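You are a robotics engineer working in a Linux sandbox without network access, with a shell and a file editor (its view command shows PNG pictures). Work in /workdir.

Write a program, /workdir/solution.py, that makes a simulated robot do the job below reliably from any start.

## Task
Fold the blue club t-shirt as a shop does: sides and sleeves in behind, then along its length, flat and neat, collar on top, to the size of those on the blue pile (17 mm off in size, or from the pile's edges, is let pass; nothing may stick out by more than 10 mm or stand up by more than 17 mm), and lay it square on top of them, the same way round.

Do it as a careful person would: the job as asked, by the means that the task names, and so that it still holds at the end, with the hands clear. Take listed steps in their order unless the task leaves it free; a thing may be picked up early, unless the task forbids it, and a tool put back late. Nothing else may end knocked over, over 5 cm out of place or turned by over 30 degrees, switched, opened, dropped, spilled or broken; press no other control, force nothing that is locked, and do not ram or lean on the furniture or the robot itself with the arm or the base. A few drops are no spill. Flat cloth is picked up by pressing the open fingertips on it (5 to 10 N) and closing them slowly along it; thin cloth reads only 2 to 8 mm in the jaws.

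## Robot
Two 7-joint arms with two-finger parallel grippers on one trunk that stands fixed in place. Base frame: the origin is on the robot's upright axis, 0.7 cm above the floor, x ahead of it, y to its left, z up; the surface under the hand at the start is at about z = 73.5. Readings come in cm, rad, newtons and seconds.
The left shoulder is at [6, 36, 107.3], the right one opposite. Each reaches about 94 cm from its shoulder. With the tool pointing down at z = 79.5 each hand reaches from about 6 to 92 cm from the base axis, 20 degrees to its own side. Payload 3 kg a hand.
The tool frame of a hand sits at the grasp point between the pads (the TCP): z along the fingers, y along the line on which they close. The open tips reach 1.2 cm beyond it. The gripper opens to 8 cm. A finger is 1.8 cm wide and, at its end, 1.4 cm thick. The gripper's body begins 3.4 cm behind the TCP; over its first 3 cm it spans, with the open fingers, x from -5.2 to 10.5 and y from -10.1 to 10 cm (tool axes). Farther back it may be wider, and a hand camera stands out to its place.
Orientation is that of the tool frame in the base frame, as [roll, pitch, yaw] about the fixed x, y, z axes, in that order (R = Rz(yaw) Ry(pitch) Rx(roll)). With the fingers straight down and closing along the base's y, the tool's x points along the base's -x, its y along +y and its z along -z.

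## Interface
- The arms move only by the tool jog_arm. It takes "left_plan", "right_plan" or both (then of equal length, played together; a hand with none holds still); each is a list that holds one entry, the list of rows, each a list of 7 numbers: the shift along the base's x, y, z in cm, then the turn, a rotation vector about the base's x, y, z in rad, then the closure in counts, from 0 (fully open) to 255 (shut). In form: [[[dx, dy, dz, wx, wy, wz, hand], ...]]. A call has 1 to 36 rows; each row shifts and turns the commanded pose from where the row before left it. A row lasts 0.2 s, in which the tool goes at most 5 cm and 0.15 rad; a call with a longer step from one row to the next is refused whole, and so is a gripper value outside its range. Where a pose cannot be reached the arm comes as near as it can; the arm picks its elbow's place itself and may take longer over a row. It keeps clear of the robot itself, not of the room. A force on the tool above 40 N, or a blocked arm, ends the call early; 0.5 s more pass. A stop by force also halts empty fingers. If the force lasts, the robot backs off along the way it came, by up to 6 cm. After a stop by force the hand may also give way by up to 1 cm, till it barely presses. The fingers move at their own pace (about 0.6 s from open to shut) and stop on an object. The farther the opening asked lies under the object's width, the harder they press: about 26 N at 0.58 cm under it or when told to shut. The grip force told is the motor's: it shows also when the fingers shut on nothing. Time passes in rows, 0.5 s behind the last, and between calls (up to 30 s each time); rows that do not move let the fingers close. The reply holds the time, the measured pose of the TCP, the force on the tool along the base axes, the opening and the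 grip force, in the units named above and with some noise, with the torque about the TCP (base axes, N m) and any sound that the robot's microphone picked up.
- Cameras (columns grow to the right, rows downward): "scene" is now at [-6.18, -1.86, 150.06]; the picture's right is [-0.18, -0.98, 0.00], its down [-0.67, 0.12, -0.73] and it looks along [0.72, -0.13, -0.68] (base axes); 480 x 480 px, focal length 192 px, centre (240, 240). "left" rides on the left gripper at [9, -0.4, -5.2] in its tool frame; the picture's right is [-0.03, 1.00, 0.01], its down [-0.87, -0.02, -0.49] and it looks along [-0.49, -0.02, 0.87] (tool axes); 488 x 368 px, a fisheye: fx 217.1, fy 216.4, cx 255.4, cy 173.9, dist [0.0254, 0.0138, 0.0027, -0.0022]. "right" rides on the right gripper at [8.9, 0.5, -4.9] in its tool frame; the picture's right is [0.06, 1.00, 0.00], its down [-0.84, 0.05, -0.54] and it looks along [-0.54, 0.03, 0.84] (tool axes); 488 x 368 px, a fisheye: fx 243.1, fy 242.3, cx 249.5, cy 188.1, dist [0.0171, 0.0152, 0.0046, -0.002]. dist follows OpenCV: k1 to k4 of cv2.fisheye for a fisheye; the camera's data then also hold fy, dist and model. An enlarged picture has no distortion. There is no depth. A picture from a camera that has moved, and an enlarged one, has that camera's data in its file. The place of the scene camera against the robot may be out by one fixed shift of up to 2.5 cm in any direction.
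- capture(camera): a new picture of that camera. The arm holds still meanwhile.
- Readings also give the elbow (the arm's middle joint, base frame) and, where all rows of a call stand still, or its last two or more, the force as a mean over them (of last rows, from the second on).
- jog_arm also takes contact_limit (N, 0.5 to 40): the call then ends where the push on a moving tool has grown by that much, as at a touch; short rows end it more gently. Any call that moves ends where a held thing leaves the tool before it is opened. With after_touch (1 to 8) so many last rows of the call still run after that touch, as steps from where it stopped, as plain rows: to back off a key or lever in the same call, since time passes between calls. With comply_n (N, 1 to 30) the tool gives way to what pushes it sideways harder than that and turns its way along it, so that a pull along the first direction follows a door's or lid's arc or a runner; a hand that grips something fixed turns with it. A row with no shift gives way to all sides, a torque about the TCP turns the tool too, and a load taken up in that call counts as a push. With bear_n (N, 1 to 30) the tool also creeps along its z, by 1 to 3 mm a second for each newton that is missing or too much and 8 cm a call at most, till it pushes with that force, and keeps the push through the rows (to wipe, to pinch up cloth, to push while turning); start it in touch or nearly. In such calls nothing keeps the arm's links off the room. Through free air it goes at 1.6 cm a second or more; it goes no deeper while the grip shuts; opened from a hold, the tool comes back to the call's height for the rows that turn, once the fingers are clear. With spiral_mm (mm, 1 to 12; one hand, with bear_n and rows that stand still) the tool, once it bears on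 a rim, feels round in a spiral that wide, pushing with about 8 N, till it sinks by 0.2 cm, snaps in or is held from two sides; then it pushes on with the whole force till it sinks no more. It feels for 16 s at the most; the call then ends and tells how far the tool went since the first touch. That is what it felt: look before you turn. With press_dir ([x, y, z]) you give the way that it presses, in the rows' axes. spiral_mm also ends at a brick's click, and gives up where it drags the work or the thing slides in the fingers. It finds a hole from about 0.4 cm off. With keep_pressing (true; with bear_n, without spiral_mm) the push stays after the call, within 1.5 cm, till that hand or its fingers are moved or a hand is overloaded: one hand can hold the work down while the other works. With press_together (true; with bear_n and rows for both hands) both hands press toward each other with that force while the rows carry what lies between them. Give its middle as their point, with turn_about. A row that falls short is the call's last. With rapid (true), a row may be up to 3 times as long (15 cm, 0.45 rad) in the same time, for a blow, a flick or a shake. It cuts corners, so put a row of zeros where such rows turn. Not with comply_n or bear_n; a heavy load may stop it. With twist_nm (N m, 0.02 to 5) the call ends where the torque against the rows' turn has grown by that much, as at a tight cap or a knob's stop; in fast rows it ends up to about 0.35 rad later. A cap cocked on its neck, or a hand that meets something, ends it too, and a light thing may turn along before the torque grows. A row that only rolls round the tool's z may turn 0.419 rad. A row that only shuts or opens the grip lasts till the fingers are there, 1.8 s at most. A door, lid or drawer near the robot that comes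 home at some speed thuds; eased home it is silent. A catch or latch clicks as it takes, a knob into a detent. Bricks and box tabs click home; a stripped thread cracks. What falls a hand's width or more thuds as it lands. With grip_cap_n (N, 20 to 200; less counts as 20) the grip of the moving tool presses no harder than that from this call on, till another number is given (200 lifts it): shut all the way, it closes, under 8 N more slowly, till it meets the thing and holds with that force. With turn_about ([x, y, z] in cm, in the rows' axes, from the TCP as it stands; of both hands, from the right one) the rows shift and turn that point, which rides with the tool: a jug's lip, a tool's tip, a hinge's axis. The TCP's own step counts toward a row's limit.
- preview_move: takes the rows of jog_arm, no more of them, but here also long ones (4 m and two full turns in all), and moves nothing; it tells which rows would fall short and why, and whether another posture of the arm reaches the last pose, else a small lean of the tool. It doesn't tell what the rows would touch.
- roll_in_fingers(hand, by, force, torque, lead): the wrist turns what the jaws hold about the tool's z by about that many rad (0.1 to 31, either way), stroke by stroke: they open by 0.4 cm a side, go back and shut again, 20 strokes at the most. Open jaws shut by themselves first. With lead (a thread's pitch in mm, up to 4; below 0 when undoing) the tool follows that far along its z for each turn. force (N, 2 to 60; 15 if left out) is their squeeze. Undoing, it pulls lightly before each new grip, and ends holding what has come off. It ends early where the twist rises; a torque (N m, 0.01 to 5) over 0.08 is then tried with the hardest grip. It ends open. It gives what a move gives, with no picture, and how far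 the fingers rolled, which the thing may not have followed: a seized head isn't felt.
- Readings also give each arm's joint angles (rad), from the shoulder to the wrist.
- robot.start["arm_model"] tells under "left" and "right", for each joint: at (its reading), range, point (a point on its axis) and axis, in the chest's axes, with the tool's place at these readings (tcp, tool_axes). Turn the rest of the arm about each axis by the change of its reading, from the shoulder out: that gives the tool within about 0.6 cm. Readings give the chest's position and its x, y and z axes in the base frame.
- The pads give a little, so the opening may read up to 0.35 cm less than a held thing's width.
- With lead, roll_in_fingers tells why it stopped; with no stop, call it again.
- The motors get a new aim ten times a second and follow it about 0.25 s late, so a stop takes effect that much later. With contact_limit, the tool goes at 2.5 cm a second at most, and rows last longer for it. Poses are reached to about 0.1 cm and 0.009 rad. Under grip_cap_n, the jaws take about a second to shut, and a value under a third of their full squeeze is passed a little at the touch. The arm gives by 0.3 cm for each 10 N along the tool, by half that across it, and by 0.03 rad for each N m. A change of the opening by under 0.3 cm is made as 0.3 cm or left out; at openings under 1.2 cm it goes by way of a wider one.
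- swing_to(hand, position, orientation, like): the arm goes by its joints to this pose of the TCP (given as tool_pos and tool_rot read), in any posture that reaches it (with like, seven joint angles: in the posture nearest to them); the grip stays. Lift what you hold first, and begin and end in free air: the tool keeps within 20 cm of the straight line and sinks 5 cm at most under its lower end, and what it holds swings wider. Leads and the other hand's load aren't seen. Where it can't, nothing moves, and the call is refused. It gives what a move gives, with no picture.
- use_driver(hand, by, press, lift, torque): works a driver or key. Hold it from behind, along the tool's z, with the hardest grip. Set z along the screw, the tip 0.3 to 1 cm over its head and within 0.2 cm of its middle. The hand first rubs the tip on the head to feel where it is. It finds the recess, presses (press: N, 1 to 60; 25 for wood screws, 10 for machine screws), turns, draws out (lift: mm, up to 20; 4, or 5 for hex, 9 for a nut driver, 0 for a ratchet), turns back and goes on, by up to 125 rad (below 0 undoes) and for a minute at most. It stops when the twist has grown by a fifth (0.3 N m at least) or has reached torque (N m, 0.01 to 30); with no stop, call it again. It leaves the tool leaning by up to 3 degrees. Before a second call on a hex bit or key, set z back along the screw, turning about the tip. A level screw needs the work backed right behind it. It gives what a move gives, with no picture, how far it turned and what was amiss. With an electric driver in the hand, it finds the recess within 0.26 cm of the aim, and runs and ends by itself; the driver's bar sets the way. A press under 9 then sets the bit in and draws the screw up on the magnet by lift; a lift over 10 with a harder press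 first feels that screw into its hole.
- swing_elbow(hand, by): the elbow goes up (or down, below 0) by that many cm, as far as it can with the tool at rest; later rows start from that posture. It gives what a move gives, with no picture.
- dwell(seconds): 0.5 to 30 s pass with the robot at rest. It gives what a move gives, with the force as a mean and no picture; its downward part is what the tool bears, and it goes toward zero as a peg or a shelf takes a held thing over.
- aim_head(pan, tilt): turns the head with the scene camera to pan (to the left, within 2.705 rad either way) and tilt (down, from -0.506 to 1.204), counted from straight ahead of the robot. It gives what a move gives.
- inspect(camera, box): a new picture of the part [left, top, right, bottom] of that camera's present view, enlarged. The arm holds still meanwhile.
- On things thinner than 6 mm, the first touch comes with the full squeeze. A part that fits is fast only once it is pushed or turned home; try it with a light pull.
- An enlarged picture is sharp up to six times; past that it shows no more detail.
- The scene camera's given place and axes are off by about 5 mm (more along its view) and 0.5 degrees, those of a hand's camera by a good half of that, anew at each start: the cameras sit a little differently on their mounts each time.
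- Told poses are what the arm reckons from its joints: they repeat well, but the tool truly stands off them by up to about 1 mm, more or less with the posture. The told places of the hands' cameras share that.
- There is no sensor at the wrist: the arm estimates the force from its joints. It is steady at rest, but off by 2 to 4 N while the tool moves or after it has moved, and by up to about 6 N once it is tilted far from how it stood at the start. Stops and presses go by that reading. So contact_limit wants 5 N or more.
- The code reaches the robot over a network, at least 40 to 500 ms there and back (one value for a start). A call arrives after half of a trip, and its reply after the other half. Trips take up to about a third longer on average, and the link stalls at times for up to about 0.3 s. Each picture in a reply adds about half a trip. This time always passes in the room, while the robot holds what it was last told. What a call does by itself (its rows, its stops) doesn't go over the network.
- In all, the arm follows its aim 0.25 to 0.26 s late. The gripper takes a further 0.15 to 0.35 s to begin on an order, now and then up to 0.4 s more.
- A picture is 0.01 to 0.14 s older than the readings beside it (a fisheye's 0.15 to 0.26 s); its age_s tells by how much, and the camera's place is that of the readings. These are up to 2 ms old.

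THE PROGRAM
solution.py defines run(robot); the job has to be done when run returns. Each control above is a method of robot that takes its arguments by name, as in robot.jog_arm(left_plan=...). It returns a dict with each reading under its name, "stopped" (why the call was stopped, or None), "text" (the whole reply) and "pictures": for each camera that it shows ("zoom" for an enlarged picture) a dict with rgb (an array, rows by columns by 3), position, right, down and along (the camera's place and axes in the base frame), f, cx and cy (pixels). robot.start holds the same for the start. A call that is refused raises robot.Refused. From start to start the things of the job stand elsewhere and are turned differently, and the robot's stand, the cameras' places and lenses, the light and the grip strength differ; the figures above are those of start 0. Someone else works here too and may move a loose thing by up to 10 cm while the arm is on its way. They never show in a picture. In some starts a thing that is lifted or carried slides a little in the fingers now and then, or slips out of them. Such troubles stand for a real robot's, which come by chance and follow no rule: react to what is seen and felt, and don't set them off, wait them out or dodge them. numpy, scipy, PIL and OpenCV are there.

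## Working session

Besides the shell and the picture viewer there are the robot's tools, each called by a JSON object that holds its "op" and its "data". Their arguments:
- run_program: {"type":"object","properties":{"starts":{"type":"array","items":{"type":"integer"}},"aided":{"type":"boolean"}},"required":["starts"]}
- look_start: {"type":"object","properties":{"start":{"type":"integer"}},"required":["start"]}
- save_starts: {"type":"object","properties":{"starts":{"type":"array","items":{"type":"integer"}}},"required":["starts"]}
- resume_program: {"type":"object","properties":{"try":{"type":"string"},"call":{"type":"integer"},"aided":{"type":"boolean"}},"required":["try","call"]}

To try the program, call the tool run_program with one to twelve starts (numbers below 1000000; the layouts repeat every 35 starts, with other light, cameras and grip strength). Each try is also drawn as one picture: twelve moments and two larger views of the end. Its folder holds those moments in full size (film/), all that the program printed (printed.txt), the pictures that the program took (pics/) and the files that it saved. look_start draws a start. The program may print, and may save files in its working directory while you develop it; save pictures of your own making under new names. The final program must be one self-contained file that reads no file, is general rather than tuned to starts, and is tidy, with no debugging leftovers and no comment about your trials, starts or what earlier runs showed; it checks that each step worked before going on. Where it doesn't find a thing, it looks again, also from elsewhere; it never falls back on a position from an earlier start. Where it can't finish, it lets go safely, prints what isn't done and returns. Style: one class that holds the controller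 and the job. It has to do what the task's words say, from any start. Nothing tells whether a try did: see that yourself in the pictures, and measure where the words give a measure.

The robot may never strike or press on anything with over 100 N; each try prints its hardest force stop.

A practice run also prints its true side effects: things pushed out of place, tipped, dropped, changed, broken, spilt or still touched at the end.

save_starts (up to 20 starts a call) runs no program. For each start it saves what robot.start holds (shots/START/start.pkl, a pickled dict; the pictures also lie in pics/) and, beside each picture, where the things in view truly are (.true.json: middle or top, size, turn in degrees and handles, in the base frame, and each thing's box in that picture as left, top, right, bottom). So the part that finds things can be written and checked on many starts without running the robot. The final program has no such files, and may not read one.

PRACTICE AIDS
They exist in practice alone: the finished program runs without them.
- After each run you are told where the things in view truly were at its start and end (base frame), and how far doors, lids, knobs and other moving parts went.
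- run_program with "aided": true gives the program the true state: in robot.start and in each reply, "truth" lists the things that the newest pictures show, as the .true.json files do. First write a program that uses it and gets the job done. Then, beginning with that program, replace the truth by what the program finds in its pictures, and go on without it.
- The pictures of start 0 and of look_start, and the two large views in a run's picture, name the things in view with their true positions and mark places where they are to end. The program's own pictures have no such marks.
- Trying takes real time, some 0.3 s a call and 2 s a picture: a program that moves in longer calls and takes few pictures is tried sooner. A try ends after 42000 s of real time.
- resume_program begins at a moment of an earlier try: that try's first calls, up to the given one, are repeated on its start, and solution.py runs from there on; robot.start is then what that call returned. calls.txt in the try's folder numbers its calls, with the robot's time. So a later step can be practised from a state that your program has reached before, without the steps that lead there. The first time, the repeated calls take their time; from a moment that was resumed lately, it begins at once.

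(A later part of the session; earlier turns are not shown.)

View /tmp/m.png

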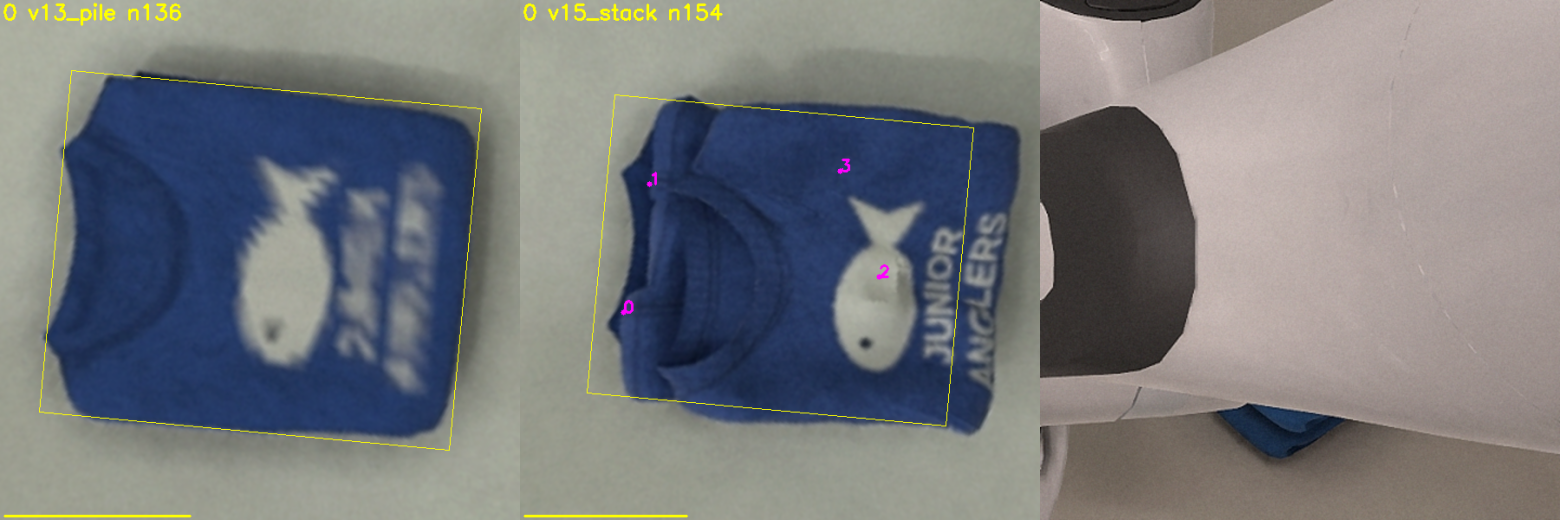

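```bash
cd /workdir && wc dev/main.py && sed -n 1,330p dev/main.py
```

```text
  967  5402 49135 dev/main.py
"""Folds the club t-shirt as a shop does and lays it on the pile.

Lengths are in cm and angles in rad. A pose is [x, y, height over the table,
yaw, lean x, lean y], where the lean is the way the fingers point off the
vertical. On a piece of cloth, v runs from its near end along it, u to its left.
"""
from types import SimpleNamespace

import cv2
import numpy as np
from scipy import ndimage, stats
from scipy.spatial.transform import Rotation

HANDS = ("left", "right")
SIDE = {"left": 1, "right": -1}
OTHER = {"left": "right", "right": "left"}
SHOULDER = {hand: np.array([6.0, 36.0 * SIDE[hand], 107.3]) for hand in HANDS}
FINGERS_DOWN = Rotation.from_matrix(np.diag([-1.0, 1.0, -1.0]))
FINGER_TIP = 1.2                    # beyond the TCP
WRIST_BACK, WRIST_OFFSET, WRIST_REACH = 20.7, 8.8, 70.3
EASY_REACH = 77.0                   # how far ahead both hands still work upright
ROUGH_TABLE_Z = 73.5

SCALE = 5                           # pixels per cm in the plan views
PLAN_CORNER = np.array([10.0, -80.0])
PLAN = PLAN_CORNER + np.dstack(np.meshgrid(np.arange(105 * SCALE), np.arange(160 * SCALE))) / SCALE

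# The rough cut of the shirt as u, v: hem, armpit, cuff, sleeve's tip, shoulder, collar, neck.
HALF_CUT = np.array([[15.5, 0], [15.5, 25], [19, 24.5], [24, 33], [15, 39.5], [5, 43.5], [0, 42.4]])
CUT = np.vstack([HALF_CUT, HALF_CUT[::-1] * [-1, 1]])
CORNERS = {"hem": CUT[[0, -1]], "sleeves": CUT[[3, -4]]}

SIDE_FOLD_LOSS = 1.0                # width that the bend of a side fold takes up
BITE_GAIN = 2.0                     # length that the carrying pinch adds to the top half


def unit(vector):
    return np.asarray(vector, float) / (np.linalg.norm(vector) + 1e-12)


def heading(angle):
    return np.array([np.cos(angle), np.sin(angle)])


def bearing(vector):
    return np.arctan2(vector[1], vector[0])


def left_of(vector):
    return np.array([-vector[1], vector[0]])


def wrap(angle):
    return (angle + np.pi) % (2 * np.pi) - np.pi


def disc(radius):
    return cv2.getStructuringElement(cv2.MORPH_ELLIPSE, (2 * round(radius * SCALE) + 1,) * 2)


class ShirtFolder:
    """The controller and the job. A step that has not worked raises RuntimeError."""

    def __init__(self, robot):
        self.robot = robot
        self.state = dict(robot.start)
        self.closure = {hand: 0 for hand in HANDS}
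        self.table = ROUGH_TABLE_Z
        self.ahead = None           # square to the table's near edge
        self.near = None            # the near edge, along `ahead`
        self.mat = None             # where the free table ends on the left
        self.wall = None            # and on the right
        self.origin = None          # where the middle of the spread shirt's hem belongs
        self.pile = None
        self.shirt_at = None

    # ------------------------------------------------------------------ motion

    def call(self, name, **arguments):
        try:
            reply = getattr(self.robot, name)(**arguments)
        except self.robot.Refused as refusal:
            raise RuntimeError(f"{name} was refused: {refusal}") from refusal
        self.state.update(reply)
        return reply

    def tool(self, hand):
        return (np.array(self.state[f"{hand}_tool_pos"], float),
                Rotation.from_euler("xyz", self.state[f"{hand}_tool_rot"]))

    @staticmethod
    def easy_yaw(hand, xy):
        """The yaw in the middle of the wrist's range."""
        return bearing(np.asarray(xy)[:2] - SHOULDER[hand][:2]) - SIDE[hand] * np.pi / 4

    def pose(self, hand, xy, height, camera, lean=(0, 0)):
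        """The pose with the hand's camera on the side `camera`, as far as the wrist turns."""
        middle = self.easy_yaw(hand, xy)
        yaw = middle + np.clip(wrap(bearing(camera) + np.pi - middle), -2.7, 2.7)
        return np.array([*xy, height, yaw, *lean], float)

    def now(self, hand):
        position, rotation = self.tool(hand)
        fingers = rotation.apply([0, 0, 1])
        lean = unit(fingers[:2]) * np.arccos(np.clip(-fingers[2], -1, 1))
        camera = (Rotation.from_rotvec([lean[1], -lean[0], 0]).inv() * rotation).apply([1, 0, 0])
        model = self.state["arm_model"][hand]
        wrist = self.state[f"{hand}_joint angles"][6] - np.mean(model["range"][6])
        rough = self.easy_yaw(hand, position) + SIDE[hand] * wrist
        yaw = rough + wrap(bearing(-camera) - rough)
        return np.array([*position[:2], position[2] - self.table, yaw, *lean])

    def frame(self, hand, pose):
        """Position and rotation for a pose, leaning outward as much as the reach demands."""
        position = pose[:3] + [0, 0, self.table]
        outward = unit((position - SHOULDER[hand])[:2])
        for extra in np.arange(0, 1.3, 0.02):
            lean = pose[4:] + outward * extra
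            rotation = (Rotation.from_rotvec([lean[1], -lean[0], 0])
                        * Rotation.from_rotvec([0, 0, pose[3]]) * FINGERS_DOWN)
            fingers = rotation.apply([0, 0, 1])
            wrist = position - WRIST_BACK * fingers - SHOULDER[hand]
            across = np.linalg.norm(np.cross(wrist, fingers)) - WRIST_OFFSET
            if np.hypot(wrist @ fingers, across) < WRIST_REACH:
                break
        return position, rotation

    def move(self, *waypoints, step=4.8, **options):
        """Takes the hands through waypoints, each a dict of poses by hand."""
        hands = list(waypoints[0])
        last = {hand: self.now(hand) for hand in hands}
        frames = [[self.tool(hand) for hand in hands]]
        for goal in waypoints:
            change = {hand: goal[hand] - last[hand] for hand in hands}
            parts = self.parts(change.values(), step, 0.14)
            frames += [[self.frame(hand, last[hand] + change[hand] * (part + 1) / parts)
                        for hand in hands] for part in range(parts)]
            last = goal
        rows = {hand: [] for hand in hands}
        for before, after in zip(frames, frames[1:]):
            change = [np.r_[b[0] - a[0], (b[1] * a[1].inv()).as_rotvec()]
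                      for a, b in zip(before, after)]
            parts = self.parts(change, 4.99, 0.149)
            for hand, shift in zip(hands, change):
                rows[hand] += [[*(shift / parts), self.closure[hand]]] * parts
        holding = [hand for hand in HANDS if self.holds(hand)]
        stopped = self.play(rows, **options)
        if not all(self.holds(hand) for hand in holding):
            raise RuntimeError("the cloth slipped out of the fingers")
        if stopped and "contact_limit" not in options:
            raise RuntimeError(f"the arm was stopped: {stopped}")
        return stopped

    @staticmethod
    def parts(changes, step, turn):
        """Into how many rows these changes of pose have to be cut."""
        return int(np.ceil(max(max(np.linalg.norm(change[:3]) / step,
                                   np.linalg.norm(change[3:]) / turn, 1) for change in changes)))

    def play(self, rows, **options):
        """Sends rows to the arms, and tells why they were stopped, if they were."""
        for first in range(0, len(next(iter(rows.values()))), 36):
            plans = {f"{hand}_plan": [np.array(plan[first:first + 36], float).tolist()]
                     for hand, plan in rows.items()}
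            reply = self.call("jog_arm", **plans, **options)
            if "out of reach" in reply["text"]:
                raise RuntimeError("a pose was out of reach")
            if reply["stopped"]:
                return reply["stopped"]
        return None

    def set_opening(self, hands, opening):
        """Sets the opening for the rows that follow."""
        for hand in hands:
            self.closure[hand] = round(255 * (1 - opening / 8))

    def stand(self, hands, rows=1, **options):
        self.play({hand: [[0] * 6 + [self.closure[hand]]] * rows for hand in hands}, **options)

    def holds(self, hand):
        return self.closure[hand] == 255 and self.state[f"{hand}_gripper_width"] > 0.08

    def spot(self, ahead, left):
        """A place in the working area."""
        return self.origin + ahead * self.ahead + left * left_of(self.ahead)

    def rest_pose(self, hand):
        """Out of the other hand's way; on the right no farther out than the pile."""
        leftward = left_of(self.ahead)
        if hand == "left":
            return self.pose(hand, self.spot(6, 36), 30, leftward)
        side = max(-36, (self.pile.centre - self.origin) @ leftward + 3)
        return self.pose(hand, self.spot(6, side), 30, -leftward)

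    def rest(self, hands=HANDS):
        self.move({hand: self.rest_pose(hand) for hand in hands})
        self.level_elbows(hands)

    def level_elbows(self, hands):
        """Brings elbows that have drifted sideways back up, away from the wall."""
        for hand in hands:
            position, rotation = self.tool(hand)
            wrist = position - WRIST_BACK * rotation.apply([0, 0, 1]) - SHOULDER[hand]
            elbow = self.state[f"{hand}_elbow"] - SHOULDER[hand]
            if abs(elbow[:2] @ left_of(unit(wrist[:2]))) > 9:
                self.call("swing_elbow", hand=hand, by=25)

    def press(self, grips, opening, view, force):
        """Sets the fingertips on the cloth at the given poses, if it still lies as in `view`."""
        def raised(by):
            return {hand: pose + [0, 0, by, 0, 0, 0] for hand, pose in grips.items()}

        self.set_opening(grips, opening)
        if view is not None:
            self.move(raised(9))
            hand = next(iter(grips))
            close = self.plan_view(self.picture(hand))
            around = close.seen & (np.linalg.norm(PLAN - grips[hand][:2], axis=2) < 6)
            if np.mean(close.cloth[around] != view.cloth[around]) > 0.25:
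                raise RuntimeError("the shirt was moved")
        self.move(raised(9), raised(2), raised(0.7), raised(0))
        self.stand(grips, rows=5, bear_n=force)

    def pinch(self, grips, opening, view=None, force=6):
        self.press(grips, opening, view, force)
        self.set_opening(grips, 0)
        self.stand(grips)
        if not all(self.holds(hand) for hand in grips):
            self.release(grips, opening)
            raise RuntimeError("the pinch caught no cloth")

    def slide(self, grips, view, shift):
        """Draws the cloth over the table under the fingertips."""
        self.press(grips, 0.5, view, 6)
        parts = self.parts([shift], 1.2, 1)
        self.play({hand: [[*(shift / parts), 0, 0, 0, 0, self.closure[hand]]] * parts
                   for hand in grips}, bear_n=6)
        self.move(self.lifted(6, grips))

    def lifted(self, by, hands=HANDS):
        return {hand: self.now(hand) + [0, 0, by, 0, 0, 0] for hand in hands}

    def release(self, hands, opening=3.3, drift=(0, 0)):
        """Opens the fingers and draws them up out of the cloth."""
        self.set_opening(hands, opening)
        self.stand(hands)
        self.move({hand: self.now(hand) + [*drift, 4, 0, 0, 0] for hand in hands},
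                  {hand: self.now(hand) + [*drift, 8.5, 0, 0, 0] for hand in hands})

    def let_go(self):
        """Lowers whatever is still held onto the working area and frees the hands."""
        holding = [hand for hand in HANDS if self.holds(hand)]
        idle = [hand for hand in HANDS if hand not in holding[-1:]]
        self.release(idle)
        self.rest(idle)
        for hand in holding[-1:]:
            pose = self.now(hand)
            self.move({hand: np.r_[self.spot(20, 0), max(pose[2], 8), pose[3], 0, 0]},
                      {hand: np.r_[self.spot(20, 12 * SIDE[hand]), 5, pose[3], 0, 0]})
            self.release([hand])
            self.rest([hand])

    # ------------------------------------------------------------------ vision

    def picture(self, camera):
        """A new picture, with each pixel's blueness against the grey of the room."""
        shot = dict(self.call("capture", camera=camera)["pictures"][camera])
        colour = cv2.GaussianBlur(shot["rgb"].astype(np.float32), (0, 0), 0.7) + 6
        blueness = np.log(colour[..., 2] / colour[..., 0])
        lit = colour.sum(axis=2) > 50
        greyish = lit & (blueness < np.percentile(blueness[lit], 25) + 0.3)
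        shot["blueness"] = np.where(lit, blueness - np.median(blueness[greyish]), 0)
        shot["brightness"] = np.log(colour.sum(axis=2))
        if camera in HANDS:
            shot["gripper"] = (*self.tool(camera), self.state[f"{camera}_gripper_width"])
        return shot

    @staticmethod
    def segment(shot, points):
        """What a picture shows on a grid of points in space."""
        rays = points - shot["position"]
        x, y, z = (rays @ shot[axis] for axis in ("right", "down", "along"))
        if shot.get("model") == "fisheye":
            radius = np.hypot(x, y) + 1e-9
            angle = np.arctan2(radius, z)
            gain = angle * np.polyval([*shot["dist"][::-1], 1], angle ** 2) / radius
        else:
            gain = 1 / np.maximum(z, 1e-3)
        column = (shot["cx"] + shot["f"] * x * gain).astype(np.float32)
        row = (shot["cy"] + shot.get("fy", shot["f"]) * y * gain).astype(np.float32)
        rows, columns = shot["blueness"].shape
        seen = (z > 0) & (column > 0) & (column < columns - 1) & (row > 0) & (row < rows - 1)
        if "gripper" in shot:
            position, rotation, opening = shot["gripper"]
            eye, ways = rotation.inv().apply(shot["position"] - position), rays @ rotation.as_matrix()
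            at_fingers = eye + ways * (eye[0] - 1) / np.maximum(-ways[..., :1], 1e-3)
            in_gap = np.abs(at_fingers[..., 1]) < 0.4 * opening - 0.5
            seen &= at_fingers[..., 2] > np.where(in_gap, -1.2, 1.6)
        blueness = cv2.remap(shot["blueness"], column, row, cv2.INTER_LINEAR) * seen
        blue = cv2.morphologyEx(np.uint8(blueness > 0.36), cv2.MORPH_CLOSE, disc(0.6))
        cloth = ndimage.binary_fill_holes(blue)
        emblem = cv2.morphologyEx(np.uint8(cloth & (blueness < 0.12)), cv2.MORPH_OPEN, disc(0.4))
        return SimpleNamespace(seen=seen, blueness=blueness, cloth=cloth, emblem=emblem > 0,
                               brightness=cv2.remap(shot["brightness"], column, row, cv2.INTER_LINEAR))

    def plan_view(self, shot, height=0.4):
        """The picture as a plan of what lies at this height over the free table."""
        view = self.segment(shot, np.dstack([PLAN, np.full(PLAN.shape[:2], self.table + height)]))
        if self.mat is not None:
            view.cloth &= PLAN @ left_of(self.ahead) < self.mat
            view.emblem &= view.cloth
        return view

    def picture_from_above(self, xy, height=41, aside=0):
        """A picture by the right hand's camera from above a place, or from this far to its left."""
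        camera = heading(bearing(xy - SHOULDER["right"][:2]) - 0.6)
        goal = {"right": self.pose("right", xy - 6.3 * camera + [0, aside], height, camera, 0.4 * camera)}
        if self.origin is not None:
            goal["left"] = self.rest_pose("left")
        self.move(goal)
        self.level_elbows(goal)
        return self.picture("right")

    @staticmethod
    def patches(mask, least):
        """The connected parts of a mask with at least this area, the largest first."""
        labels, _ = ndimage.label(mask)
        areas = np.bincount(labels.ravel())[1:] / SCALE ** 2
        return [labels == index + 1 for index in np.argsort(-areas) if areas[index] >= least]
```

```bash
cd /workdir && sed -n 330,760p dev/main.py
```

```text
    @staticmethod
    def tips(mask, radius):
        """The corners of an outline, the sharpest first, each with its outward direction."""
        outline = max(cv2.findContours(mask.astype(np.uint8), cv2.RETR_EXTERNAL,
                                       cv2.CHAIN_APPROX_NONE)[0], key=len)[:, 0]
        fill = cv2.filter2D(mask.astype(np.float32), -1, disc(radius) / disc(radius).sum())
        fill = fill[outline[:, 1], outline[:, 0]]
        inside, found = PLAN[mask], []
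        for index in np.argsort(fill):
            point = PLAN_CORNER + outline[index] / SCALE
            if found and fill[index] > 0.4:
                break
            if all(np.linalg.norm(point - tip.point) > 4 for tip in found):
                around = inside[np.linalg.norm(inside - point, axis=1) < radius]
                found.append(SimpleNamespace(point=point, out=unit(point - around.mean(axis=0))))
        return found

    @staticmethod
    def sample(mask, points):
        column, row = np.moveaxis((points - PLAN_CORNER) * SCALE, -1, 0)
        return ndimage.map_coordinates(mask.astype(np.float32), [row, column], order=0)

    def borders(self, mask, centre, axis, stations):
        """How far the cloth goes to the left and to the right of stations on a line."""
        ticks = np.arange(0, 32, 0.1)
        reaches = []
        for side in (1, -1):
            cloth = self.sample(mask, centre + np.asarray(stations, float)[:, None, None] * axis
                                + side * ticks[:, None] * left_of(axis))
            reaches.append(np.cumprod(cloth, axis=1).sum(axis=1) * 0.1 - 0.05)
        return dict(zip(HANDS, reaches))

    def measure(self, mask, centre, axis):
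        """Place, direction and size of a piece of cloth whose sides are straight up to the armpits."""
        for _ in range(3):
            back, front = self.borders(mask, centre, left_of(axis), np.linspace(-6, 6, 25)).values()
            back, front = np.median(back), np.percentile(front, 90)
            stations = np.linspace(2 - back, min(front - 3.5, 23 - back), 40)
            left, right = self.borders(mask, centre, axis, stations).values()
            slope = stats.theilslopes((left - right) / 2, stations)[0]
            offset = np.median((left - right) / 2 - slope * stations)
            centre = centre + offset * left_of(axis)
            axis = unit(axis + slope * left_of(axis))
            centre = centre + (front - back) / 2 * axis
        length = back + front
        return SimpleNamespace(mask=mask, centre=centre, axis=axis, foot=centre - length / 2 * axis,
                               length=length, width=np.median(left + right),
                               middle=PLAN[mask].mean(axis=0))

    @staticmethod
    def place(piece, u, v):
        return piece.foot + u * left_of(piece.axis) + v * piece.axis

    def ends(self, piece, stations):
        """v of the near and of the far outline of a piece at these u."""
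        back, front = self.borders(piece.mask, piece.centre, left_of(piece.axis), stations).values()
        return piece.length / 2 - back, piece.length / 2 + front

    @staticmethod
    def extreme(piece, u, v, inset=0.0):
        """The piece's outermost point in the direction (u, v), moved inward by `inset`."""
        way = unit(u * left_of(piece.axis) + v * piece.axis)
        points = PLAN[piece.mask]
        return points[points @ way > (points @ way).max() - 0.2].mean(axis=0) - inset * way

    # ---------------------------------------------------------------- the room

    def survey(self):
        """Finds the table's height and edges, the pile and the shirt, and a place to work."""
        self.call("aim_head", pan=0.0, tilt=0.8)
        for x, lean in ((47, -0.25), (47, -0.5), (58, -0.35)):
            self.move({hand: self.pose(hand, [x, 23 * SIDE[hand]], 33, [-1, 0], [lean, 0])
                       for hand in HANDS})
            shots = [self.picture(camera) for camera in ("right", "left", "scene")]
            if self.find_edges(shots):
                break
        else:
            raise RuntimeError("the table's edges were not found")
        self.touch_table(shots)
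        self.find_edges(shots)
        self.find_wall(shots[0])
        self.find_pile(shots)
        self.choose_origin()
        self.shirt_at = self.spot(20, 0)

    def choose_origin(self):
        """Puts the working area before the robot, between the mat and the pile."""
        hem = max(self.near + 1.5, 35)
        side = max(-(hem + 20) * self.ahead[1], self.pile.centre @ left_of(self.ahead) + 41)
        self.origin = hem * self.ahead + min(side, self.mat - 28) * left_of(self.ahead)

    def find_edges(self, shots):
        """Finds the wooden near edge and the border of the mat on the left."""
        blueness = np.full(PLAN.shape[:2], np.nan)
        for shot in shots:
            view = self.plan_view(shot, 0)
            own_side = np.abs(PLAN[..., 1] - shot["position"][1]) < shot["position"][2] - self.table
            blueness = np.where(np.isnan(blueness) & view.seen & own_side, view.blueness, blueness)
        wood = PLAN[(blueness < -0.2) & (np.abs(PLAN[..., 1]) < 45)]
        best = 0
        for angle in np.radians(np.arange(-25, 25, 0.25)):
            offsets = wood @ heading(angle)
            counts = np.convolve(np.histogram(offsets, 300, (15, 75))[0], np.ones(4), "same")
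            if counts.max() > best:
                best, self.ahead = counts.max(), heading(angle)
                band = np.abs(offsets - 15 - 0.2 * counts.argmax()) < 2
                self.near = np.percentile(offsets[band], 90)
        if best < 25 * SCALE:
            return False
        along, across = PLAN @ self.ahead - self.near, PLAN @ left_of(self.ahead)
        top = (along > 2) & (along < 55) & ~np.isnan(blueness)
        coloured, across = np.abs(blueness[top]) > 0.17, across[top]
        for border in np.arange(0, 62, 0.5):
            strip = np.abs(across - border) < 0.5
            if strip.any() and coloured[strip].mean() > 0.8:
                break
        self.mat = border - 0.5
        return True

    def find_wall(self, shot):
        """Finds the dark seam between the table and the wall on the right."""
        across, along = np.meshgrid(np.arange(-92, -42, 1 / SCALE), self.near + np.arange(3, 55, 0.4))
        points = along[..., None] * self.ahead + across[..., None] * left_of(self.ahead)
        view = self.segment(shot, np.dstack([points, np.full(along.shape, self.table)]))
        bare = ndimage.binary_erosion(view.seen & ~view.cloth, np.ones((1, 6 * SCALE)))
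        seam = ndimage.gaussian_filter1d(view.brightness, 2.5, axis=1, order=2)
        self.wall = across[0, np.argmax([np.median(line[shown]) if shown.sum() > 40 else 0
                                         for line, shown in zip(seam.T, bare.T)])]

    def touch_table(self, shots):
        """Feels the table's height with the left hand, on a bare spot."""
        cloth = np.any([self.plan_view(shot).cloth for shot in shots], axis=0)
        along, across = PLAN @ self.ahead, PLAN @ left_of(self.ahead)
        room = np.minimum(ndimage.distance_transform_edt(~cloth) / SCALE, self.mat + 4 - across)
        room[(np.abs(along - max(self.near + 7, 38)) > 1) | (PLAN[..., 1] < 8)] = 0
        spot = PLAN[np.unravel_index(room.argmax(), room.shape)]
        over, low, under = ({"left": self.pose("left", spot, height, [-1, 0])}
                            for height in (30, 4.8, -2))
        self.move(over, low)
        if not self.move(under, step=0.14, contact_limit=6):
            raise RuntimeError("the table was not felt")
        self.table = self.tool("left")[0][2] - FINGER_TIP
        self.move(over, {"left": self.pose("left", [42, 48], 30, [0, 1])})

    def emblems(self, view):
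        """The printed fishes in a view: each one's middle and the way to its collar."""
        found = []
        for patch in self.patches(view.emblem, 12):
            centre = PLAN[patch].mean(axis=0)
            spread, axes = np.linalg.eigh(np.cov(PLAN[patch].T))
            if spread[1] > 16 or not 2 < spread[1] / spread[0] < 12:
                continue
            axis = axes[:, 0]
            v, u = (PLAN - centre) @ axis, (PLAN - centre) @ left_of(axis)
            beside = (np.abs(u) < 4) & (np.abs(v) > 2.8) & (np.abs(v) < 7)
            if view.cloth[beside].mean() > 0.95:
                lettering_ahead = (view.blueness[beside & (v > 0)].mean()
                                   < view.blueness[beside & (v < 0)].mean())
                found.append((centre, -axis if lettering_ahead else axis))
        return found

    def emblem_near(self, shot, height, place):
        return min(self.emblems(self.plan_view(shot, height)), default=None,
                   key=lambda emblem: np.linalg.norm(emblem[0] - place))

    def find_pile(self, shots):
        """Finds the pile by its emblem, and its height by the emblem's parallax."""
        views = [self.plan_view(shot, 4) for shot in shots]
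        guesses = [centre for view in views for centre, _ in self.emblems(view)]
        guesses += sorted((PLAN[patch].mean(axis=0) for view in views
                           for patch in self.patches(view.cloth, 40)), key=lambda place: place[1])
        for guess in guesses:
            eyes, seen = [], []
            for height, aside in ((36, 0), (28, 18), (28, 0)):
                shot = self.picture_from_above(guess, height, aside)
                emblem = self.emblem_near(shot, 4, guess)
                if emblem is None:
                    break
                guess = emblem[0]
                eyes, seen = eyes[-1:] + [shot["position"]], seen[-1:] + [guess]
            if emblem is None:
                continue
            slopes = [(eye[:2] - at) / (eye[2] - self.table - 4) for eye, at in zip(eyes, seen)]
            closing = slopes[0] - slopes[1]
            height = 4 + (seen[1] - seen[0]) @ closing / (closing @ closing)
            self.pile = self.folded_shirt(shot, height, guess)
            if self.pile is not None:
                return
        raise RuntimeError("the pile was not found")

    def folded_shirt(self, shot, height, near):
        """Measures the folded shirt whose emblem lies at this height, nearest to a place."""
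        found = self.emblem_near(shot, height, near)
        if found is None:
            return None
        emblem, axis = found
        piece = self.measure(self.plan_view(shot, height - 0.7).cloth, emblem, axis)
        piece.emblem, piece.emblem_axis, piece.height = emblem, axis, height
        return piece if 12 < piece.width < 24 and 16 < piece.length < 30 else None

    def look_at_pile(self):
        """Measures the pile anew, as it may have been moved."""
        for height in (28, 38, 28):
            above = self.pile.centre
            pile = self.folded_shirt(self.picture_from_above(above, height), self.pile.height, above)
            if pile is not None:
                self.pile = pile
                self.choose_origin()
                if np.linalg.norm(pile.centre - above) < 3:
                    return
        raise RuntimeError("the pile was not found again")

    def shirt_in(self, view):
        """The largest piece of cloth that is not the pile, or None."""
        offsets = PLAN - self.pile.centre
        on_pile = ((np.abs(offsets @ self.pile.axis) < self.pile.length / 2 + 1.5)
                   & (np.abs(offsets @ left_of(self.pile.axis)) < self.pile.width / 2 + 1.5))
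        beyond_pile = offsets @ left_of(self.ahead) < 0
        return next(iter(self.patches(view.cloth & ~on_pile & ~beyond_pile, 120)), None)

    def look_at_shirt(self, height=0.4):
        """A plan view from above the shirt, and the shirt's measures in it."""
        for _ in range(4):
            shot = self.picture_from_above(self.shirt_at)
            emblem = self.emblem_near(shot, self.pile.height, self.pile.emblem)
            if emblem is not None and 2.5 < np.linalg.norm(emblem[0] - self.pile.emblem) < 15:
                self.look_at_pile()
            view = self.plan_view(shot, height)
            mask = self.shirt_in(view)
            if mask is None:
                mask = self.shirt_in(self.plan_view(self.picture("scene")))
                self.shirt_at = self.spot(20, 0) if mask is None else PLAN[mask].mean(axis=0)
                continue
            above, self.shirt_at = self.shirt_at, PLAN[mask].mean(axis=0)
            whole = view.seen[ndimage.binary_dilation(mask, iterations=2)].all()
            if np.linalg.norm(self.shirt_at - above) < (8 if whole else 2):
                return view, self.measure(mask, self.shirt_at, self.ahead)
        raise RuntimeError("the shirt was not found")

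    # --------------------------------------------------------------- spreading

    def recognise(self, shirt):
        """Fits the cut, folded once across the table, to the outline.

        Gives how well it fits, the way from hem to collar, and the corners that lie open.
        """
        size, middle = 72, np.array([0, 21])
        row, column = np.mgrid[:size + 16, :size + 16] - (size + 16) / 2
        frames = [np.array([left_of(axis), axis]) for axis in
                  (heading(bearing(self.ahead) + turn) for turn in np.linspace(-0.3, 0.3, 5))]
        outlines = [self.sample(shirt.mask, shirt.middle + np.dstack([column, row]) @ frame)
                    for frame in frames]
        best = SimpleNamespace(match=0)
        for angle in np.linspace(0, 2 * np.pi, 60, endpoint=False):
            turn = np.array([heading(angle), left_of(heading(angle))])
            whole = cv2.fillPoly(np.zeros((4 * size,) * 2, np.float32),
                                 [np.int32(4 * ((CUT - middle) @ turn + size / 2))], 1)[::4, ::4]
            for crease in range(0, 29, 2):
                line = size // 2 + crease
                folded = whole * (np.arange(size) < line)[:, None]
                flap = slice(2 * line - size, line)
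                folded[flap] = np.maximum(folded[flap], whole[:line - 1:-1])
                for frame, outline in zip(frames, outlines):
                    _, shared, _, at = cv2.minMaxLoc(cv2.matchTemplate(outline, folded, cv2.TM_CCORR))
                    match = shared / (outline.sum() + folded.sum() - shared)
                    if match > best.match:
                        best = SimpleNamespace(match=match, turn=turn, crease=crease, frame=frame,
                                               shift=np.array(at) - 8, axis=turn[1] @ frame)
        tips = self.tips(shirt.mask, 4)
        for name, corners in CORNERS.items():
            corners = (corners - middle) @ best.turn
            corners[:, 1] = best.crease - np.abs(best.crease - corners[:, 1])
            found = []
            for corner in shirt.middle + (corners + best.shift) @ best.frame:
                tip = min(tips, key=lambda tip: np.linalg.norm(tip.point - corner))
                if best.match > 0.8 and np.linalg.norm(tip.point - corner) < 6:
                    found.append(tip)
            setattr(best, name, sorted(found, key=lambda tip: -tip.point @ left_of(self.ahead)))
        return best

    def body_is_flat(self, shirt):
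        """Whether the body is straight and at its full length, with the hem's corners out."""
        sides = self.borders(shirt.mask, shirt.foot, shirt.axis, np.linspace(4, 20, 17))
        corners = [self.extreme(shirt, side, -1) - self.place(shirt, side * shirt.width / 2, 0)
                   for side in (1, -1)]
        drops = shirt.length - self.ends(shirt, [13, -13])[1]
        return (1.3 < shirt.length / shirt.width < 1.46 and shirt.length > 40
                and all(np.abs(side - shirt.width / 2).max() < 1.2 for side in sides.values())
                and np.linalg.norm(corners, axis=1).max() < 2
                and drops.min() > 1.5 and drops.max() < 5.5
                and shirt.foot @ self.ahead > self.near + 0.5)

    def sleeve_is_out(self, shirt, side):
        tip = self.extreme(shirt, side, 0.3) - shirt.foot
        return side * tip @ left_of(shirt.axis) + 0.3 * tip @ shirt.axis > 1.01 * shirt.width

    def spread(self):
        """Works the shirt from any state till it lies flat on its face, hem toward the robot."""
        picker, slides = "left", 0
        for _ in range(24):
            try:
                holding = [hand for hand in HANDS if self.holds(hand)]
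                if holding:
                    picker = holding[-1]
                    self.draw_out(picker)
                    self.pinch_far_corner(picker)
                    self.lay_hanging_side_out()
                view, shirt = self.look_at_shirt()
                fit = self.recognise(shirt)
                unfolded = fit.match > 0.85 and fit.axis @ self.ahead > 0.85 and shirt.length > 38
                if not unfolded:
                    self.unfold(view, shirt, fit, OTHER[picker])
                elif (view.emblem & shirt.mask).sum() > 8 * SCALE ** 2:
                    sleeve = self.place(shirt, *CORNERS["sleeves"][0])
                    self.pick(view, shirt, "right", lambda point: -np.linalg.norm(point - sleeve))
                elif self.body_is_flat(shirt) and all(self.sleeve_is_out(shirt, side) for side in (1, -1)):
                    return view, shirt
                elif self.body_is_flat(shirt) and slides < 4:
                    slides += 1
                    self.unroll_sleeve(view, shirt)
                else:
                    slides = 0
                    self.lay_by_shoulders(view, shirt)
            except RuntimeError as setback:
                print(f"Spreading goes on after a setback: {setback}.")
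                holding = [hand for hand in HANDS if self.holds(hand)]
                self.release([hand for hand in HANDS if hand not in holding[-1:]])
        raise RuntimeError("the shirt could not be spread out")

    def unfold(self, view, shirt, fit, hand):
        """Takes up the hem if it lies open, else the sleeves, else one corner with `hand`."""
        def both_in_reach(tips):
            return (len(tips) == 2 and np.linalg.norm(tips[0].point - tips[1].point) > 20
                    and all(self.in_reach(hand, tip.point) for hand, tip in zip(HANDS, tips)))

        if both_in_reach(fit.hem):
            self.lay_by_hem(view, *fit.hem)
        elif both_in_reach(fit.sleeves):
            across = fit.sleeves[0].point - fit.sleeves[1].point
            grips = {hand: self.pose(hand, tip.point - 1.3 * tip.out, 1.9, SIDE[hand] * across)
                     for hand, tip in zip(HANDS, fit.sleeves)}
            self.move(self.on_own_sides(grips))
            self.pinch(grips, 3.5, view)
            self.lay_hanging_side_out()
        elif shirt.mask.sum() > 600 * SCALE ** 2:
            self.pick(view, shirt, hand, lambda point: -point @ self.ahead)
        else:
            self.pick(view, shirt, hand,
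                      lambda point: np.mean(np.linalg.norm(PLAN[shirt.mask] - point, axis=1) > 11))

    def in_reach(self, hand, point):
        return np.linalg.norm(point - SHOULDER[hand][:2]) < 86 and point @ self.ahead > self.near + 0.5

    def pick(self, view, shirt, hand, merit):
        """Takes the tip with the greatest merit that is in reach, with `hand` if it can."""
        for tip in sorted(self.tips(shirt.mask, 6), key=lambda tip: -merit(tip.point)):
            point = tip.point - 1.8 * tip.out
            for taker in (hand, OTHER[hand]):
                if self.in_reach(taker, point):
                    self.rest([OTHER[taker]])
                    self.pinch({taker: self.pose(taker, point, 2.1, tip.out)}, 5, view)
                    return
        raise RuntimeError("no part of the shirt is in reach")

    def pair(self, ahead, height, span, camera):
        """Both hands side by side; `camera` is how far their cameras turn outward from ahead."""
        return {hand: self.pose(hand, self.spot(ahead, SIDE[hand] * span / 2), height,
                                heading(bearing(self.ahead) + SIDE[hand] * camera))
                for hand in HANDS}

    def span(self):
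        return np.linalg.norm(self.tool("left")[0] - self.tool("right")[0])

    def draw_out(self, hand):
        """Lets the shirt hang from one hand, then trails its lowest corners out on the table."""
        other, side = OTHER[hand], SIDE[hand]
        outward = side * left_of(self.ahead)
        away = self.rest_pose(other)
        watching = self.pose(other, self.spot(16, -10 * side), 24, -outward)

        def holding(left, height):
            return self.pose(hand, self.spot(16, left * side), height, outward)

        start = self.now(hand)
        start[2] = max(start[2], 18)
        self.move({hand: start, other: away}, {hand: holding(-12, 54), other: away})
        self.move({hand: holding(-5, 48), other: away}, {hand: holding(10, 37), other: away},
                  {hand: holding(30, 22), other: watching})

    def pinch_far_corner(self, hand):
        """The free hand takes the second farthest trailing corner, else the farthest.

        Seen from a sleeve, a corner of the hem is the farthest and the other sleeve the next.
        """
        other, held = OTHER[hand], self.now(hand)[:2]
        mask = self.shirt_in(self.plan_view(self.picture(other), 0.7))
        if mask is None:
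            raise RuntimeError("the trailing shirt was not seen")
        trail = -SIDE[hand] * left_of(self.ahead)
        tips = sorted((tip for tip in self.tips(mask, 3) if (tip.point - held) @ trail > 18),
                      key=lambda tip: -np.linalg.norm(tip.point - held))
        if not tips:
            raise RuntimeError("no trailing corner was seen")
        reach = np.linalg.norm(tips[0].point - held)
        others = [tip for tip in tips[1:] if np.linalg.norm(tip.point - held) > reach - 9]
        tip = (others or tips)[0]
        self.pinch({other: self.pose(other, tip.point - 1.1 * tip.out, 1.9, tip.out + trail)}, 3.5)

    def lay_hanging_side_out(self):
        """Lets the shirt hang from both hands and lays its lower side toward the robot."""
        span = self.span() - 0.5
        self.move(self.lifted(5), *(self.pair(ahead, height, span, np.pi / 2) for ahead, height
                                    in ((14, 42), (-2, 41), (8, 34), (35, 14), (33, 4))))
        self.release(HANDS)
        self.shirt_at = self.spot(22, 0)

    def lay_by_hem(self, view, left, right):
        """Hangs the shirt from the corners of its hem and lays it down with the collar away."""
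        across = unit(left.point - right.point)
        grips = {hand: self.pose(hand, tip.point - 1.5 * tip.out - 0.3 * SIDE[hand] * across, 1.8,
                                 left_of(across)) for hand, tip in zip(HANDS, (left, right))}
        self.move(self.on_own_sides(grips))
        self.pinch(grips, 3.2, view)
        span = self.span()
        end = min(3, EASY_REACH - 37 - self.origin @ self.ahead)
        self.move(self.lifted(5), self.pair(20, 36, span, np.pi),
                  self.pair(end + 45, 45, span, np.pi))
        self.move(*(self.pair(end + ahead, height, span, np.pi) for ahead, height
                    in ((44, 42.5), (38, 39), (23, 24), (8, 8), (0, 2.2))), step=4)
        self.release(HANDS)
```

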